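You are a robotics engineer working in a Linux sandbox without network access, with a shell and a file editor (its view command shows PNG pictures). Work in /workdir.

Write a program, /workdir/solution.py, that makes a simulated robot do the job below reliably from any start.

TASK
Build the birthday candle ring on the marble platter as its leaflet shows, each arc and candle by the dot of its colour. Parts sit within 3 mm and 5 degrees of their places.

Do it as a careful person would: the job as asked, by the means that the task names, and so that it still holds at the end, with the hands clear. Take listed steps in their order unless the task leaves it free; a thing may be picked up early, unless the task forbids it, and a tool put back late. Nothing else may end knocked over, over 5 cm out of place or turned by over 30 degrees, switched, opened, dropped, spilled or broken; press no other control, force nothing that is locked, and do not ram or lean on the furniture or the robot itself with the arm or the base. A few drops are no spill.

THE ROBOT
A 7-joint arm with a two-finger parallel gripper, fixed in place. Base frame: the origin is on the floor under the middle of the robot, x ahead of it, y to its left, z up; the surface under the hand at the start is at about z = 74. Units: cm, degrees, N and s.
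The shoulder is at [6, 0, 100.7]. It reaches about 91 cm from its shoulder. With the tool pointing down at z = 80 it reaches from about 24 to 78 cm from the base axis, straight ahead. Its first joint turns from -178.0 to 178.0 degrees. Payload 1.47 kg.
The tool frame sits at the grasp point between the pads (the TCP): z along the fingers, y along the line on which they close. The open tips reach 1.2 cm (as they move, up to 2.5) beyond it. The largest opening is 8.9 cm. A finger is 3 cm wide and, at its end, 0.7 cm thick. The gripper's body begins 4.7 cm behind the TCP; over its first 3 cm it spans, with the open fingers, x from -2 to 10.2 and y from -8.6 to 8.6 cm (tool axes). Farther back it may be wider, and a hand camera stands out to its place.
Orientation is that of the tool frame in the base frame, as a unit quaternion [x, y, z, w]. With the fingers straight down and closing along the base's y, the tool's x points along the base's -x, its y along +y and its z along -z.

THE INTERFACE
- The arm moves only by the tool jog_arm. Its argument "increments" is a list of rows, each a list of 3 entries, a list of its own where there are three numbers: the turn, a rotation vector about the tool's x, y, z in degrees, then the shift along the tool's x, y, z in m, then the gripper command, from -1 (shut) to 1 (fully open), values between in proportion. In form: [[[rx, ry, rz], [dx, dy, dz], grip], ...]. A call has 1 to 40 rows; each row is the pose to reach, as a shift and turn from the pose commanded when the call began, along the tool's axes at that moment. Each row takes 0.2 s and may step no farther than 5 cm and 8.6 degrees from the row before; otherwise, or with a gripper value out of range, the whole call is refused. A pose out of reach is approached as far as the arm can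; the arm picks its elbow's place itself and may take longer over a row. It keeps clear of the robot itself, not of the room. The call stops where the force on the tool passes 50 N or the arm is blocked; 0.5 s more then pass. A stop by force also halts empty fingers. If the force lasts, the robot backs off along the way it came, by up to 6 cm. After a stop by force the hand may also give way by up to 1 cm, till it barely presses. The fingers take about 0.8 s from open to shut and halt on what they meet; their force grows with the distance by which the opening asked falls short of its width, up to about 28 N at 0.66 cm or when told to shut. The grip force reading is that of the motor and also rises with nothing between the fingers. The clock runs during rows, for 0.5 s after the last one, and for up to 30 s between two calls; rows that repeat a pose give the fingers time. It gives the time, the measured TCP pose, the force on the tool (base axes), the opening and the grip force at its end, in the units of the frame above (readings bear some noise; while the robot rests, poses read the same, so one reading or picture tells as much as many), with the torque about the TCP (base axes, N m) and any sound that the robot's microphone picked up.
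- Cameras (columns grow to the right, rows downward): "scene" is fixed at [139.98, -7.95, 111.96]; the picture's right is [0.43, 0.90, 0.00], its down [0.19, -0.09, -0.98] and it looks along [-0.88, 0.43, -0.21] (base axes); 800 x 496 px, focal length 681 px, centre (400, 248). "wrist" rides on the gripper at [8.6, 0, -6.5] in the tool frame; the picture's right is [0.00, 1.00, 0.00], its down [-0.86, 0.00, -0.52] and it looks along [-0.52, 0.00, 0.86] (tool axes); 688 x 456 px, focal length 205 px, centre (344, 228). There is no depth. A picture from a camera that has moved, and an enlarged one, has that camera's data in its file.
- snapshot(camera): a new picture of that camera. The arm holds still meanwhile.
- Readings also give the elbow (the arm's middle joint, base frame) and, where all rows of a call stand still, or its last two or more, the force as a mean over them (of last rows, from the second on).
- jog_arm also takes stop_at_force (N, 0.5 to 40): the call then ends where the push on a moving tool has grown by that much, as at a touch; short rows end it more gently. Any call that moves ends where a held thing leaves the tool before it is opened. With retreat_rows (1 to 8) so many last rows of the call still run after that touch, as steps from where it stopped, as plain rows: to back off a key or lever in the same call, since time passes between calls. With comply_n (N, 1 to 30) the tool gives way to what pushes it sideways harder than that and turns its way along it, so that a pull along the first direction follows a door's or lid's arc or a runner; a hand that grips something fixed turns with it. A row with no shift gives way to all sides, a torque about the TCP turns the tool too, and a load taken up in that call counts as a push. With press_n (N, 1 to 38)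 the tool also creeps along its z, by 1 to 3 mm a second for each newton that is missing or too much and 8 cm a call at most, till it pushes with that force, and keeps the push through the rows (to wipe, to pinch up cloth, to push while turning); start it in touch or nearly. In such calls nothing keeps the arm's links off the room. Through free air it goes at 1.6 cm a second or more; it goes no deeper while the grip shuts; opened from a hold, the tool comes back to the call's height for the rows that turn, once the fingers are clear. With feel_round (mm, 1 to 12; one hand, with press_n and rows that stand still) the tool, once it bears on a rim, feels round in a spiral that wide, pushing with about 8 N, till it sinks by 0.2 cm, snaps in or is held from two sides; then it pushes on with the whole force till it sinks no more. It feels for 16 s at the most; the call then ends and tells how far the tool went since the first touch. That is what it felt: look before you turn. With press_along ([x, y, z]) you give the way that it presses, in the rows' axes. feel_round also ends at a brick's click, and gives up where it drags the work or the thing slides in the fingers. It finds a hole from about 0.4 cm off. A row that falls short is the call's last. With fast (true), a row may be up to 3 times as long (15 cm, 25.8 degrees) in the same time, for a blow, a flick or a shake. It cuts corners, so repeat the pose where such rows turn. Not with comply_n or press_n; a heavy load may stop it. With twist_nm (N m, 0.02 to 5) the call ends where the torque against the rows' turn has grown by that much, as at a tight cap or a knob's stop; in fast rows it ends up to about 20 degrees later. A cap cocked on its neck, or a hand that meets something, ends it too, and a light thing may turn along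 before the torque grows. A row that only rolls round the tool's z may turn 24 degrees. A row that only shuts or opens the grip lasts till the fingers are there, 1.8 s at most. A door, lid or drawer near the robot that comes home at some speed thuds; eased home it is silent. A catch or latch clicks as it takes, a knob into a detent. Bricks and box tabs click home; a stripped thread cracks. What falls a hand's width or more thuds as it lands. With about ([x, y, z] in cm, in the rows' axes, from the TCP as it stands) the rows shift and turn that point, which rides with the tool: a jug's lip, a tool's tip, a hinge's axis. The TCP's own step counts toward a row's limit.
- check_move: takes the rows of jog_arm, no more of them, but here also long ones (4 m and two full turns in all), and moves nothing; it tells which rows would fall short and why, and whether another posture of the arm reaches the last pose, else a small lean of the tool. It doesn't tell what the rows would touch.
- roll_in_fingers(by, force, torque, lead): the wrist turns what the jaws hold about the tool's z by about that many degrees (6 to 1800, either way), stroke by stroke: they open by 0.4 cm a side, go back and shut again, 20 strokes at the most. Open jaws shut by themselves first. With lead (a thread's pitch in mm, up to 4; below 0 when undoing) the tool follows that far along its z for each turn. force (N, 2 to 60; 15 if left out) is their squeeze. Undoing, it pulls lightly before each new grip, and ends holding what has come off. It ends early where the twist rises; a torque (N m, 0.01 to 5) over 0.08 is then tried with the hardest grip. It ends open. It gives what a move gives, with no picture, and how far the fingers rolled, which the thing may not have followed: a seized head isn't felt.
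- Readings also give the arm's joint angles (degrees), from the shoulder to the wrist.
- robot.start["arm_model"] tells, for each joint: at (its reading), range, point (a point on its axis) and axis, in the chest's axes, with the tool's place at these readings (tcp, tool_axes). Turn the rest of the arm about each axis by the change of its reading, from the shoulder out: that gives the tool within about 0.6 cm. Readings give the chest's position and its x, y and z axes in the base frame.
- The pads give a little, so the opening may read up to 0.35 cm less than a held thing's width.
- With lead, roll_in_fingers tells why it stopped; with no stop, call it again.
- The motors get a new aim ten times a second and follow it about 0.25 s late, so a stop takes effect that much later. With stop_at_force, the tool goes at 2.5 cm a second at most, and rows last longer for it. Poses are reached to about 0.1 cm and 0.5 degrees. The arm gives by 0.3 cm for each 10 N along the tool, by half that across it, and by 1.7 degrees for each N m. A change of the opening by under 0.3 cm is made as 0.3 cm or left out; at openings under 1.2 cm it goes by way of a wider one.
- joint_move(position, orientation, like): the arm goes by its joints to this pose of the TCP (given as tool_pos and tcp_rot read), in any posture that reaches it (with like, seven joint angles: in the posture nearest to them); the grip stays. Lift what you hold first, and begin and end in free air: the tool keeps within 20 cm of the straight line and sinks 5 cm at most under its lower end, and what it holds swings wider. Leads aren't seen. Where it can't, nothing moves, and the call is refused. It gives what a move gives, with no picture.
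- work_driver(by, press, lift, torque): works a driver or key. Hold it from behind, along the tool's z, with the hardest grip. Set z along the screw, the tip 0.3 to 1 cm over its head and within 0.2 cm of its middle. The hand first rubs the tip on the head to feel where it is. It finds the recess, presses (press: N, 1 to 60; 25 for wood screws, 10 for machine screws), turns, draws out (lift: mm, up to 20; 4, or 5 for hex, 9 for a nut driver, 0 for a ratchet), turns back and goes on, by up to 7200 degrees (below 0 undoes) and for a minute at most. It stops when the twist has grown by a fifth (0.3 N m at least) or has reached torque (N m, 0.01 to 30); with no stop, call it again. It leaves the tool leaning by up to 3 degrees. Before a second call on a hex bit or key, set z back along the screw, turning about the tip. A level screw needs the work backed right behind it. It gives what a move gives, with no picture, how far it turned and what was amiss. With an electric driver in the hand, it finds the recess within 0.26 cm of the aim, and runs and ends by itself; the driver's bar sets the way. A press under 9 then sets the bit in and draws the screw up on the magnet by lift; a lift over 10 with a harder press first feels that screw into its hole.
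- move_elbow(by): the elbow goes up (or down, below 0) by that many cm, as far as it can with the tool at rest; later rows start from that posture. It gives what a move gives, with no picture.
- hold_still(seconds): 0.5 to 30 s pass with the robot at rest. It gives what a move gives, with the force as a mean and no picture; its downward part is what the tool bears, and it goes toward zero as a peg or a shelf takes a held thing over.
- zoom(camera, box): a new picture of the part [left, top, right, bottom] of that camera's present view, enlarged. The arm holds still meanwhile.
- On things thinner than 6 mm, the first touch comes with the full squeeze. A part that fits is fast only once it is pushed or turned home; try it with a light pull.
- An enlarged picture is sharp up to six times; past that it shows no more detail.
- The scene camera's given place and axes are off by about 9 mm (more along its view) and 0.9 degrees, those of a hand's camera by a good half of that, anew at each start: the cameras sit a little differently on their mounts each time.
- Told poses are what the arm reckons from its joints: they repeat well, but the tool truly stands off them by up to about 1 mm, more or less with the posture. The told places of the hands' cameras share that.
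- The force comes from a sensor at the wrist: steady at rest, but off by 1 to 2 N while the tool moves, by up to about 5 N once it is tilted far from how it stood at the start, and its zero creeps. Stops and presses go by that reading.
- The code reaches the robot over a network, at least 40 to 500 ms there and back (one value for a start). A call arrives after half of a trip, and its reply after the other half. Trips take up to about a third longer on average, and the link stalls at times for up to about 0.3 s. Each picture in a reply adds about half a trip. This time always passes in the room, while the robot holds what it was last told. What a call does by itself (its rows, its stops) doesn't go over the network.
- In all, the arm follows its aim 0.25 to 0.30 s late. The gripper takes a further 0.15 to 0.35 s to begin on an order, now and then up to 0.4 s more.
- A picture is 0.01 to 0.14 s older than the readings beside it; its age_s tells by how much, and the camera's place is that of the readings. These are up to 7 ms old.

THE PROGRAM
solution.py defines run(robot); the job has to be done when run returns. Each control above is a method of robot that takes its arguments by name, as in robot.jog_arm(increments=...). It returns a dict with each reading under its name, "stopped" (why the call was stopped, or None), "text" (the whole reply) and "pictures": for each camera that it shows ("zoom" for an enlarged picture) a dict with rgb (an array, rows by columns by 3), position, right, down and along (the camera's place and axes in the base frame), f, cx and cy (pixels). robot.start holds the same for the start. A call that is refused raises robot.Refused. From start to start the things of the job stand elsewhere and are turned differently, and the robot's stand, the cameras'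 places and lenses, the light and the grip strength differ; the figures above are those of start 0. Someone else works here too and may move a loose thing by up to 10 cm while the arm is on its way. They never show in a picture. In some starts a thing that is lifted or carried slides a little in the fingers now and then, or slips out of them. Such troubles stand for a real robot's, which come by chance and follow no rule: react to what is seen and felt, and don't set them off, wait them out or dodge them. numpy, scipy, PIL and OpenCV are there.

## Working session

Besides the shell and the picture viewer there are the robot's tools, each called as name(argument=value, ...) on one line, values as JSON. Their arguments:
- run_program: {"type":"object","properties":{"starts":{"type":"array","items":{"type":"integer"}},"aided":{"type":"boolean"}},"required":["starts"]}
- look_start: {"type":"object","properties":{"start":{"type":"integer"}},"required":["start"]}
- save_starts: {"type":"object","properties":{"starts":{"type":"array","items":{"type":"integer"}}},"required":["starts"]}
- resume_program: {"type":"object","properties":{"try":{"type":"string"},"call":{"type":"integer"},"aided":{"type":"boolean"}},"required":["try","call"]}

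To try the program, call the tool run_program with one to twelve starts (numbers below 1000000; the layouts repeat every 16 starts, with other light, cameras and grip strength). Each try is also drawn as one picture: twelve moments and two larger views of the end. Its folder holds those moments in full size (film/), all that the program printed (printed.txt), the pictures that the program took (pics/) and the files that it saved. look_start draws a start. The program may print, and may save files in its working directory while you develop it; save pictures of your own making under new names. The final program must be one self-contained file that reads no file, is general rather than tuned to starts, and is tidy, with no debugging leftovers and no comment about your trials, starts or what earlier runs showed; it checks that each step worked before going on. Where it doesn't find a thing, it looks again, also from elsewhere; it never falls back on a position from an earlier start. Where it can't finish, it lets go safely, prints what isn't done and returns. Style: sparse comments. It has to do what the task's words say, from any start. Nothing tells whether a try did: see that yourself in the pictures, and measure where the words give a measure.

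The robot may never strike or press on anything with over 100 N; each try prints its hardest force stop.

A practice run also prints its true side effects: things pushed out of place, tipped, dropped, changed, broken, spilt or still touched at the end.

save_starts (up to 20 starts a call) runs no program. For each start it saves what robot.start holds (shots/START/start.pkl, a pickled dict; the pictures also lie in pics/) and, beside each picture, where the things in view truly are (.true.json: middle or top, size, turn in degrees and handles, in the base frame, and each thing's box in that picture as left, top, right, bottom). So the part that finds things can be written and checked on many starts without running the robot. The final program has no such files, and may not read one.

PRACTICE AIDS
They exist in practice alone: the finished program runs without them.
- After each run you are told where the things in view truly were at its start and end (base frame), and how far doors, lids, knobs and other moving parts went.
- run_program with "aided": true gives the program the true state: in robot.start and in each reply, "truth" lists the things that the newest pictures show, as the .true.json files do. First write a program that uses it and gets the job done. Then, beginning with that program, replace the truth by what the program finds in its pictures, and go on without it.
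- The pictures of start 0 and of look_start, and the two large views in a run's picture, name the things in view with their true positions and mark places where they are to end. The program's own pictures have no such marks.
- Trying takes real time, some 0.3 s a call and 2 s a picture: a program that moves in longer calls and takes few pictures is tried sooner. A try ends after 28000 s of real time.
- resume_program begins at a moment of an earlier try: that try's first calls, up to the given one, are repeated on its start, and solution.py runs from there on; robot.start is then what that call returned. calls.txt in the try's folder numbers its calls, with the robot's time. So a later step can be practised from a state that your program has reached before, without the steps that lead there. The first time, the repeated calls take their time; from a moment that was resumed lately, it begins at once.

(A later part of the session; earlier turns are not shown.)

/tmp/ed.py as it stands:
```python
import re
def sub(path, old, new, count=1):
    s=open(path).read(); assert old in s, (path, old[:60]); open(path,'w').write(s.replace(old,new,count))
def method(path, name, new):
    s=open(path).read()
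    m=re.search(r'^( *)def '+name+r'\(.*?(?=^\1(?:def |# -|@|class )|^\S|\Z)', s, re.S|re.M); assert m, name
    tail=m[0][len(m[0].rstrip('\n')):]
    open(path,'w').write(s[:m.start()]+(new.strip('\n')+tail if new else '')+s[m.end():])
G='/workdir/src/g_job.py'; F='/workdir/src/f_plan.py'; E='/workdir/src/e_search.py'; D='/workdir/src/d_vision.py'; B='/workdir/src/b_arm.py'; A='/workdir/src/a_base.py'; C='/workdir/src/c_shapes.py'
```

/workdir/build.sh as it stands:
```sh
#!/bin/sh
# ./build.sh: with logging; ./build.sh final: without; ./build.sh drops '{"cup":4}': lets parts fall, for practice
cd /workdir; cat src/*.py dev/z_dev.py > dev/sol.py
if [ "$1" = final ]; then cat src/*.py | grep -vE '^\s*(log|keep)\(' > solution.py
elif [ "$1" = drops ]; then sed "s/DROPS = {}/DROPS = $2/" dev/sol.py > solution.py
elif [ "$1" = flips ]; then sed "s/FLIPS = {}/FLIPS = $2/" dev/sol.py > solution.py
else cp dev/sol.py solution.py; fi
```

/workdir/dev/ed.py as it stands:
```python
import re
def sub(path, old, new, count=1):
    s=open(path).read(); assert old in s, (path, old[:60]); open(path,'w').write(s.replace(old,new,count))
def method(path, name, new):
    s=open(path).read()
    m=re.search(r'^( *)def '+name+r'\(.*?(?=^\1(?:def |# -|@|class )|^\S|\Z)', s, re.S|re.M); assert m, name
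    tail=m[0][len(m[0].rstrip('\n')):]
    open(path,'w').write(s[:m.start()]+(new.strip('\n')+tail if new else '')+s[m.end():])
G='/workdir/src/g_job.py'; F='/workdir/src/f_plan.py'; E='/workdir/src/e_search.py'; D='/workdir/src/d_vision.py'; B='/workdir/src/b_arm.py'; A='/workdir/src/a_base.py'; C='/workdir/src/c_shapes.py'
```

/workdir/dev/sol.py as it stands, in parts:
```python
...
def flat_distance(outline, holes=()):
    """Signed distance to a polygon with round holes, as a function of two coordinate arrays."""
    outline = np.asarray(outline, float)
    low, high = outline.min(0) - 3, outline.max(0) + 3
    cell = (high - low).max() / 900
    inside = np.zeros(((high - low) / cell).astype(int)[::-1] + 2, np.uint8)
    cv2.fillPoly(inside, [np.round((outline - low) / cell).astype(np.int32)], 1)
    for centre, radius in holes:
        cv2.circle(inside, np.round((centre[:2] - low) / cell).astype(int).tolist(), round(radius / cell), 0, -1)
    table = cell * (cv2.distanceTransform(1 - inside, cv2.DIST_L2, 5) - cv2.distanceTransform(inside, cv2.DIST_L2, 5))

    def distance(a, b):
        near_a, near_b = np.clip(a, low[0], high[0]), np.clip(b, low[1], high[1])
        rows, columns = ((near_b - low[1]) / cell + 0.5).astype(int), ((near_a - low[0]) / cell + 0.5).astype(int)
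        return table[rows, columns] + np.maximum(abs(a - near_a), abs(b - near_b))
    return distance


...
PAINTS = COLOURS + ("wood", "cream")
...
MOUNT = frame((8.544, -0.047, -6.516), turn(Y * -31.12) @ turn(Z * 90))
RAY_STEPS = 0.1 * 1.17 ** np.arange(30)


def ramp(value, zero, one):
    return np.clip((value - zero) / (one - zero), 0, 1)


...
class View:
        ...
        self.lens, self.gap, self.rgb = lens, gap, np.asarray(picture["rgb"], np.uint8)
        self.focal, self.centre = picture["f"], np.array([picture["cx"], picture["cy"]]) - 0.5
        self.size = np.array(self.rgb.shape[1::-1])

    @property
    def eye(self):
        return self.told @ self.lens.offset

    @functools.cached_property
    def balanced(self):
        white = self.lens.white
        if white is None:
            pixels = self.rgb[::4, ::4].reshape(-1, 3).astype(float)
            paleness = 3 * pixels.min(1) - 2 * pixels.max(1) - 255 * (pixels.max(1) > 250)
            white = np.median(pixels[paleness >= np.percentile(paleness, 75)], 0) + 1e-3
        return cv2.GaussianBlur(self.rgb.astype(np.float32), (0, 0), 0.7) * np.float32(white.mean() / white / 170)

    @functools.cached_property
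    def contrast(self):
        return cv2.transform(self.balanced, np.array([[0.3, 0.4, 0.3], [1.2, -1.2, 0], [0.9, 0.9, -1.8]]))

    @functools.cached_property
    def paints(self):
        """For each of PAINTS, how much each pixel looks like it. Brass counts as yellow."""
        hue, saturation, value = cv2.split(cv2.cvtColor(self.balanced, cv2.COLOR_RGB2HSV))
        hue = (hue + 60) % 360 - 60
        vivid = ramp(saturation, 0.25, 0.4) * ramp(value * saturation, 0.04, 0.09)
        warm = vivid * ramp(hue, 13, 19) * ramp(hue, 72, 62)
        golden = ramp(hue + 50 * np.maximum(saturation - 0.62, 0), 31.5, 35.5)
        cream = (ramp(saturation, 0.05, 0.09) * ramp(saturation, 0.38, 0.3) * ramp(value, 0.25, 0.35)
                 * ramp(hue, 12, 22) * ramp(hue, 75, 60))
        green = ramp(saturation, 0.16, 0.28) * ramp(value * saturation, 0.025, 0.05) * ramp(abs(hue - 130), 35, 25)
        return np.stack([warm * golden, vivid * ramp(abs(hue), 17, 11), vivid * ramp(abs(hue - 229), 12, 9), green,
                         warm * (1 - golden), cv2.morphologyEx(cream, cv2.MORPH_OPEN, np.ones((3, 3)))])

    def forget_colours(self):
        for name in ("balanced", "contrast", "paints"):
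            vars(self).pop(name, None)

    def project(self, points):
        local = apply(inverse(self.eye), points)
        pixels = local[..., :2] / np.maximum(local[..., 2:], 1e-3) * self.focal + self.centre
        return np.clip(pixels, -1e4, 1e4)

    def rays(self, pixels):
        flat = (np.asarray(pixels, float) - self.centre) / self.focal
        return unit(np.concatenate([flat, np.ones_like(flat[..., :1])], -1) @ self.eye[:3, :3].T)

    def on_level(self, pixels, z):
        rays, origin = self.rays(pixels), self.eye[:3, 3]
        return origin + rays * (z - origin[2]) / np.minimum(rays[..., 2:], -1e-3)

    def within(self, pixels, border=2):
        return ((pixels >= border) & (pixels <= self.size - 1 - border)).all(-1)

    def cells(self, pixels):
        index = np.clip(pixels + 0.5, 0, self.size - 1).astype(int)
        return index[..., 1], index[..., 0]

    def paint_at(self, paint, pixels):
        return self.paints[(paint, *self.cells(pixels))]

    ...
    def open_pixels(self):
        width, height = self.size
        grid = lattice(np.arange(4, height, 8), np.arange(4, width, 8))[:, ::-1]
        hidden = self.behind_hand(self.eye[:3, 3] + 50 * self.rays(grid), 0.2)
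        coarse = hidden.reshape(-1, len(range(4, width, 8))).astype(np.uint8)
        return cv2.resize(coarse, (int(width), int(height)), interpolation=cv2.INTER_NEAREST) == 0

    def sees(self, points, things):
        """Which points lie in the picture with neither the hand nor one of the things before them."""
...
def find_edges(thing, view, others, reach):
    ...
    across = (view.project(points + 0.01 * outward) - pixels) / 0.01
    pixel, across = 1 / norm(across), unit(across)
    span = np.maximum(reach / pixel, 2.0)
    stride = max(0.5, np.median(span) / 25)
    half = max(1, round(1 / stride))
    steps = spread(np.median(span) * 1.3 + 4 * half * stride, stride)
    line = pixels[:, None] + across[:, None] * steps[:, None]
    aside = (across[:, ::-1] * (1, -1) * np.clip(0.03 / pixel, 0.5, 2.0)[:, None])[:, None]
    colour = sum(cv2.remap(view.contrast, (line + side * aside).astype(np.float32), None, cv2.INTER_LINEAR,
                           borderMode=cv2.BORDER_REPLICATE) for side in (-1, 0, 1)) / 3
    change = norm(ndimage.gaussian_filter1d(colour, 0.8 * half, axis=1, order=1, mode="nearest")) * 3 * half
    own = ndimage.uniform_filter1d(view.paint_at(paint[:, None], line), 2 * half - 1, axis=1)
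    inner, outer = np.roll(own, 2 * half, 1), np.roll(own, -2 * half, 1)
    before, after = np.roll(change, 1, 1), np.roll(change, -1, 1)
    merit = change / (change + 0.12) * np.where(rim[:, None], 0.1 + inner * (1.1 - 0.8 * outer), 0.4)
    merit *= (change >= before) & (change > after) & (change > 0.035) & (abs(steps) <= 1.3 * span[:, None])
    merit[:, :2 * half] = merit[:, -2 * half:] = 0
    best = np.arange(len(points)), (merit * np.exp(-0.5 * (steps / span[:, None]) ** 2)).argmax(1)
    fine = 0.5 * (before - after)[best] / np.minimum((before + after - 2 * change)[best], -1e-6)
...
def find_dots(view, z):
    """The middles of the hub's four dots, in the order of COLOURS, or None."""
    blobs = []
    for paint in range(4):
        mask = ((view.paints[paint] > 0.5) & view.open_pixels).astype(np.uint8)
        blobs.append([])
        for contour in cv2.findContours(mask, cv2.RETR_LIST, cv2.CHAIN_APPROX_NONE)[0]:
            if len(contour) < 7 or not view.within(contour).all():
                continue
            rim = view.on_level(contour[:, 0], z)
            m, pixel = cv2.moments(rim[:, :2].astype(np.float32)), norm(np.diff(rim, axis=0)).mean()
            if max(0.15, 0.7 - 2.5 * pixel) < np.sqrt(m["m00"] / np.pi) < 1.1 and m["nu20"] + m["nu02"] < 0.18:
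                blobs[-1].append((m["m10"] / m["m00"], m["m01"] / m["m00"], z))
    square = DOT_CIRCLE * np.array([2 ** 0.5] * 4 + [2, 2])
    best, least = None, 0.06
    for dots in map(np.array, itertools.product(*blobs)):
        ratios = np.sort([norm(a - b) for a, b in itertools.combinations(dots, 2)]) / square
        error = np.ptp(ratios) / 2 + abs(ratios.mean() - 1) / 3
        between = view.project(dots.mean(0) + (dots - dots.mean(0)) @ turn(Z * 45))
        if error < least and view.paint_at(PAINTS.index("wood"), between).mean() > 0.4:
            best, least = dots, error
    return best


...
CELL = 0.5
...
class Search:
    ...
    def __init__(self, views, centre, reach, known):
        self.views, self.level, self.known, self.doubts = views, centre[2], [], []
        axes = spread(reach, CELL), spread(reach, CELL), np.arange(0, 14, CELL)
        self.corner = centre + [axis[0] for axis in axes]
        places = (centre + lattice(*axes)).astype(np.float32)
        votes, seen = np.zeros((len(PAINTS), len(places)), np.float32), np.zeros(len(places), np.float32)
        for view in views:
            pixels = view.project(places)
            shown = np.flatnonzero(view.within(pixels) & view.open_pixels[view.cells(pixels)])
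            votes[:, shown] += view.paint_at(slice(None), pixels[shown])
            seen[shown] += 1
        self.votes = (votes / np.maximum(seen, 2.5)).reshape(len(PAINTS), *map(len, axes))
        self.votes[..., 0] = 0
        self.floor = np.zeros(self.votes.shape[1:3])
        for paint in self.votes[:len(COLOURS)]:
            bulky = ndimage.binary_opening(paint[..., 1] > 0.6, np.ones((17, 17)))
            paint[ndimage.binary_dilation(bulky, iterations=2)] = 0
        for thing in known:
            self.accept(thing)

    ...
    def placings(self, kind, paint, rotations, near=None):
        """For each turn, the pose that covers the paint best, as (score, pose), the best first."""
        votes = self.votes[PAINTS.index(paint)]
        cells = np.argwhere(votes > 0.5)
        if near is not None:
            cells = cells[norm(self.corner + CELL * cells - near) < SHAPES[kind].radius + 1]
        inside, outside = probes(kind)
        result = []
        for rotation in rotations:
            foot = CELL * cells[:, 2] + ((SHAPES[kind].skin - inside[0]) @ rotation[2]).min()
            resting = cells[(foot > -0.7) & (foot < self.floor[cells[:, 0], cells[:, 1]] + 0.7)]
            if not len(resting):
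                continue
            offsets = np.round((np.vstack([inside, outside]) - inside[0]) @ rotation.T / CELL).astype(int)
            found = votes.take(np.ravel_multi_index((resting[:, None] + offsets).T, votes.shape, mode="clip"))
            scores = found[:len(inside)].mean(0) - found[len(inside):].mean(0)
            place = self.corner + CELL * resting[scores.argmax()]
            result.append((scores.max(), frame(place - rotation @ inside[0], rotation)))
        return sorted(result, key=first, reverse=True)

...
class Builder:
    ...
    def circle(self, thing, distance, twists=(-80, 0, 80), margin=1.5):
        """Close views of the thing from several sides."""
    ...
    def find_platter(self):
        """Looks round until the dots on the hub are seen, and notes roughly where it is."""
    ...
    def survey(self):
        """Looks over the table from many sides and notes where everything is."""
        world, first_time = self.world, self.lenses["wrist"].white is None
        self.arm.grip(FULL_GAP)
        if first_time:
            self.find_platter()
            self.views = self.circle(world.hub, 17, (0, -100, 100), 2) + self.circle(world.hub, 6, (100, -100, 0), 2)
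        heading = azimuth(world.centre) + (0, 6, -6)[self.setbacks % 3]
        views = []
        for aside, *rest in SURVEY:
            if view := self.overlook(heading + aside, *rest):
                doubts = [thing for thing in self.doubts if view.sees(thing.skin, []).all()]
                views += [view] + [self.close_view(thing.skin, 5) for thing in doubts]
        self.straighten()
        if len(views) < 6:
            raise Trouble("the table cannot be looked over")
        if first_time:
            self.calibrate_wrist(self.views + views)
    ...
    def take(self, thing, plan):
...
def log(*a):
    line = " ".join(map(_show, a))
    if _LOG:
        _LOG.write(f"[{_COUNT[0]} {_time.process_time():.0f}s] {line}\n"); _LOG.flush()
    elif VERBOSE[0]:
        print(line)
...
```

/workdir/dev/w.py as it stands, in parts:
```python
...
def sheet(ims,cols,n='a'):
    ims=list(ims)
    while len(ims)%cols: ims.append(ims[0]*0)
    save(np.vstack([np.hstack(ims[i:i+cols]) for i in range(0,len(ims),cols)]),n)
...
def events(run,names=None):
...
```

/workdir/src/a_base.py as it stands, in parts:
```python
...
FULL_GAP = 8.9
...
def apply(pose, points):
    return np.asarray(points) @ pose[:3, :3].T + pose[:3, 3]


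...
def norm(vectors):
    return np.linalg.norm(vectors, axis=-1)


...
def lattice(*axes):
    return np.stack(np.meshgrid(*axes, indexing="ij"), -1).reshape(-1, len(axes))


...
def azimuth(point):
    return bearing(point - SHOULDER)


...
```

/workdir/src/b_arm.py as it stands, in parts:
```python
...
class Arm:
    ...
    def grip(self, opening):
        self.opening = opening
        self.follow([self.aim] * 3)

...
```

```bash
cd /workdir/dev && export OMP_NUM_THREADS=1 OPENBLAS_NUM_THREADS=1; cat mk.py | head -20; python3 mk.py >/dev/null 2>&1; ls sv | wc -l; (time python3 bench.py '02*' 0) 2>&1 | tail -14
python3 - <<'E'
from ed import *
sub(C,"""    table = cell * (cv2.distanceTransform(1 - inside, cv2.DIST_L2, 5) - cv2.distanceTransform(inside, cv2.DIST_L2, 5))
""","""    away, depth = (cv2.distanceTransform(mask, cv2.DIST_L2, 5) for mask in (1 - inside, inside))
    table = (cell * (away - depth)).astype(np.float16)
""")
s=open(D).read()
a=s.index("    @functools.cached_property\n    def balanced"); b=s.index("    def project(self")
s=s[:a]+'''    @functools.cached_property
    def gain(self):
        white = self.lens.white
        if white is None:
            pixels = self.rgb[::4, ::4].reshape(-1, 3).astype(float)
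            paleness = 3 * pixels.min(1) - 2 * pixels.max(1) - 255 * (pixels.max(1) > 250)
            white = np.median(pixels[paleness >= np.percentile(paleness, 75)], 0) + 1e-3
        return np.float32(white.mean() / white / 170 / 256)

    @functools.cached_property
    def smooth(self):
        return cv2.GaussianBlur(self.rgb.astype(np.uint16) * 256, (0, 0), 0.7)

    def contrast_at(self, pixels):
        colours = cv2.remap(self.smooth, np.float32(pixels), None, cv2.INTER_LINEAR, borderMode=cv2.BORDER_REPLICATE)
        return colours * self.gain @ OPPONENT_COLOURS.T

    @functools.cached_property
    def paints(self):
        """For each of PAINTS, how much each pixel looks like it, from 0 to 255. Brass counts as yellow."""
        hue, saturation, value = cv2.split(cv2.cvtColor(self.smooth * self.gain, cv2.COLOR_RGB2HSV))
        hue = (hue + 60) % 360 - 60
        vivid = ramp(saturation, 0.25, 0.4) * ramp(value * saturation, 0.04, 0.09)
        warm = vivid * ramp(hue, 13, 19) * ramp(hue, 72, 62)
        golden = ramp(hue + 50 * np.maximum(saturation - 0.62, 0), 31.5, 35.5)
        cream = (ramp(saturation, 0.05, 0.09) * ramp(saturation, 0.38, 0.3) * ramp(value, 0.25, 0.35)
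                 * ramp(hue, 12, 22) * ramp(hue, 75, 60))
        green = ramp(saturation, 0.16, 0.28) * ramp(value * saturation, 0.025, 0.05) * ramp(abs(hue - 130), 35, 25)
        paints = (warm * golden, vivid * ramp(abs(hue), 17, 11), vivid * ramp(abs(hue - 229), 12, 9), green,
                  warm * (1 - golden), cv2.morphologyEx(cream, cv2.MORPH_OPEN, np.ones((3, 3))))
        return np.stack([cv2.convertScaleAbs(paint, alpha=255) for paint in paints])

    def forget_colours(self):
        for name in ("gain", "smooth", "paints"):
            vars(self).pop(name, None)

'''+s[b:]
open(D,'w').write(s)
sub(D,"RAY_STEPS = 0.1 * 1.17 ** np.arange(30)\n","RAY_STEPS = 0.1 * 1.17 ** np.arange(30)\nOPPONENT_COLOURS = np.float32([[0.3, 0.4, 0.3], [1.2, -1.2, 0], [0.9, 0.9, -1.8]])\n")
sub(D,"return self.paints[(paint, *self.cells(pixels))]","return self.paints[(paint, *self.cells(pixels))] / np.float32(255)")
sub(D,"""    colour = sum(cv2.remap(view.contrast, (line + side * aside).astype(np.float32), None, cv2.INTER_LINEAR,
                           borderMode=cv2.BORDER_REPLICATE) for side in (-1, 0, 1)) / 3
""","""    colour = sum(view.contrast_at(line + side * aside) for side in (-1, 0, 1)) / 3
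""")
sub(D,"view.paints[paint] > 0.5","view.paints[paint] > 127")
s=open(E).read()
a=s.index("        places = (centre + lattice(*axes))"); b=s.index("        self.floor = np.zeros")
s=s[:a]+'''        self.votes = np.zeros((len(PAINTS), *map(len, axes)), np.float32)
        for layer in range(1, len(axes[2])):
            places, votes, seen = centre + lattice(*axes[:2], [CELL * layer]), 0, 0
            for view in views:
                pixels = view.project(places)
                shown = view.within(pixels) & view.open_pixels[view.cells(pixels)]
                votes, seen = votes + shown * view.paint_at(slice(None), pixels), seen + shown
            self.votes[..., layer] = (votes / np.maximum(seen, 2.5)).reshape(self.votes.shape[:3])
'''+s[b:]
open(E,'w').write(s)
sub(E,"""            found = votes.take(np.ravel_multi_index((resting[:, None] + offsets).T, votes.shape, mode="clip"))
""","""            found = np.array([votes.take(np.ravel_multi_index((resting + offset).T, votes.shape, mode="clip"))
                              for offset in offsets])
""")
sub(G,"""        self.arm.grip(FULL_GAP)
        if first_time:
            self.find_platter()
            self.views = self.circle(world.hub, 17, (0, -100, 100), 2) + self.circle(world.hub, 6, (100, -100, 0), 2)
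        heading = azimuth(world.centre) + (0, 6, -6)[self.setbacks % 3]
        views = []
""","""        self.views, views = [], []
        self.arm.grip(FULL_GAP)
        if first_time:
            self.find_platter()
            self.views = self.circle(world.hub, 17, (0, -100, 100), 2) + self.circle(world.hub, 6, (100, -100, 0), 2)
        heading = azimuth(world.centre) + (0, 6, -6)[self.setbacks % 3]
""")
E
cd .. && ./build.sh && cd dev && sed -i 's/v.paints,v.contrast,/v.paints,/' t33.py && python3 t33.py && (time python3 bench.py '02*' 0) 2>&1 | tail -14
```

```text
# splits the saved surveys into single files
import pickle,glob,os
os.makedirs('/workdir/dev/sv',exist_ok=True)
for f in sorted(glob.glob('/workdir/runs/*/events.pkl')):
    r=f.split('/')[-2]
    if glob.glob(f'/workdir/dev/sv/{r}_*'): continue
    for n,c,k in pickle.load(open(f,'rb')):
        if n=='survey' and len(k['views'])>=11: pickle.dump([(n,c,k)],open(f'/workdir/dev/sv/{r}_{c:03d}.pkl','wb'))
192
rack 18 [0.89 0.89 0.94]
arc 54 [0.84 0.85 0.95]
hat 15 [0.87  0.884 0.94 ]
candle 72 [0.88 0.9  0.96]
cup 67 [0.83  0.853 0.94 ]
stem 15 [0.78  0.815 0.87 ]
time [11.762 20.483]

real	2m39.233s
user	5m4.426s
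sys	0m3.015s
bare           VmRSS 10 RssAnon 3 VmHWM 10 0.0s
imported       VmRSS 130 RssAnon 78 VmHWM 130 0.4s
views          VmRSS 166 RssAnon 114 VmHWM 166 0.5s
[(np.int64(688), np.int64(456)), (np.int64(688), np.int64(456))]
paints         VmRSS 197 RssAnon 141 VmHWM 197 0.8s
leaflet        VmRSS 213 RssAnon 154 VmHWM 260 2.7s
search         VmRSS 235 RssAnon 176 VmHWM 260 3.7s
rack           VmRSS 236 RssAnon 176 VmHWM 260 4.7s
arc            VmRSS 236 RssAnon 176 VmHWM 260 5.4s
arc            VmRSS 236 RssAnon 176 VmHWM 260 6.1s
hat            VmRSS 236 RssAnon 176 VmHWM 260 6.3s
candle         VmRSS 236 RssAnon 176 VmHWM 260 6.6s
cup            VmRSS 236 RssAnon 176 VmHWM 260 6.8s
stem           VmRSS 236 RssAnon 176 VmHWM 260 7.2s
rack 18 [0.89 0.89 0.94]
arc 54 [0.84 0.85 0.95]
hat 15 [0.87  0.884 0.95 ]
candle 72 [0.88 0.9  0.96]
cup 67 [0.82  0.846 0.94 ]
stem 15 [0.78  0.815 0.88 ]
time [11.367 18.87 ]

real	2m28.248s
user	4m45.903s
sys	0m2.347s
```

```bash
cd /workdir && python3 - <<'E'
import glob,re,numpy as np
n=0
for d in sorted(glob.glob('runs/*/log.txt')):
    L=open(d).read().split('\n')
    if any('TEST' in l for l in L): continue
    n+=1
    for i,l in enumerate(L):
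        if 'TROUBLE' in l and ('left the tool' in l or 'slipped out' in l):
            p=[x for x in L[:i] if 'PLAN' in x][-1]; m=re.search(r'<(\w+ \w+) (\[.*?\])',p); pos=np.array(eval(m[2]))
            r=[x for x in L[max(0,i-6):i] if 'route' in x]
            before=[np.array(eval(x)) for x in re.findall(r'found <'+m[1]+r' (\[.*?\])','\n'.join(L[:i]))]
            j=next((k for k in range(i,len(L)) if 'PLAN' in L[k]),len(L))
            after=[(np.array(eval(a)),t) for a,t in re.findall(r'found <'+m[1]+r' (\[.*?\]) t([\d.]+)','\n'.join(L[i:j]))]
            after=[(a,t) for a,t in after if not any(np.linalg.norm(a-b)<.3 and np.linalg.norm(b-pos)>.5 for b in before)]
            print(d.split('/')[1],m[1],pos[:2],r[-1].split('route')[1][:24] if r else '','->',[((a-pos).round(1).tolist(),t) for a,t in after])
print(n)
E
```

```text
008_start15 green arc [17.35 50.41]  -> [([1.2, -0.3, -0.0], '0.0')]
009_start12 blue arc [ 1.56 32.68]  -> [([1.7, 0.3, 0.0], '0.0')]
011_start25 red arc [ 5.91 46.71]  [4,4,6,6,6,6,6,6,6,6,6, -> [([0.5, 0.1, 0.0], '0.0')]
011_start25 blue arc [ 6.48 36.72]  [2,2,2,2,2,3,4,5,6,6,6, -> [([1.6, 0.7, 0.0], '0.0')]
011_start25 yellow cup [45.19 66.16]  [2,2,4,4,4,5,6,6,6,6,6] -> [([-7.3, 2.1, 0.0], '0.0')]
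015_start19 red hat [ 9.75 32.34]  [2,2,6,6,6,6,7,10,10,10 -> [([1.6, 5.1, 0.0], '10.2')]
015_start29 red arc [36.78 -2.32]  [3,6,6,6,6,6,6,6,6,6,6, -> [([15.0, -5.3, 9.1], '68.6')]
021_start45 yellow cup [ 28.92 -24.7 ]  [2,5,6,6,7,8,10,10,10,1 -> [([0.9, 0.3, 0.0], '0.0')]
022_start32 yellow arc [12.18 25.54]  [4,4,4,4,4,4,5,5,5,5,5, -> [([10.3, 6.9, 1.7], '14.1')]
022_start34 yellow cup [48.85 27.78]  [4,6,6,6,6,6,6,6,6,6,6, -> []
48
```

```bash
cd /workdir/dev && export OMP_NUM_THREADS=1 OPENBLAS_NUM_THREADS=1 && cat > t34.py <<'E'
from w import *
import re
ims={}
for f in sorted(glob.glob('sv/0[012]*.pkl'),reverse=True):
    s=int(re.search(r'start(\d+)',f)[1])
    if s%16 in ims: continue
    e=next(events(f)); L=[t for t in e.things if t.kind=='leaflet']
    if not L: continue
    P=apply(L[0].pose,lattice(np.linspace(12,-7,190),np.linspace(21.5,-21.5,430),[1.8]))
    v=max(e.views,key=lambda v:v.sees(P[::97],[]).mean())
    im=cv2.remap(v.rgb,np.float32(v.project(P).reshape(190,430,2)),None,cv2.INTER_CUBIC)
    cv2.putText(im,str(s%16),(385,180),0,.8,(255,0,0),2); ims[s%16]=im
print(sorted(ims)); sheet([ims[k] for k in sorted(ims)],4)
E
python3 t34.py
```

```text
[0, 1, 2, 3, 4, 5, 6, 7, 8, 9, 10, 11, 12, 13, 14, 15]
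```

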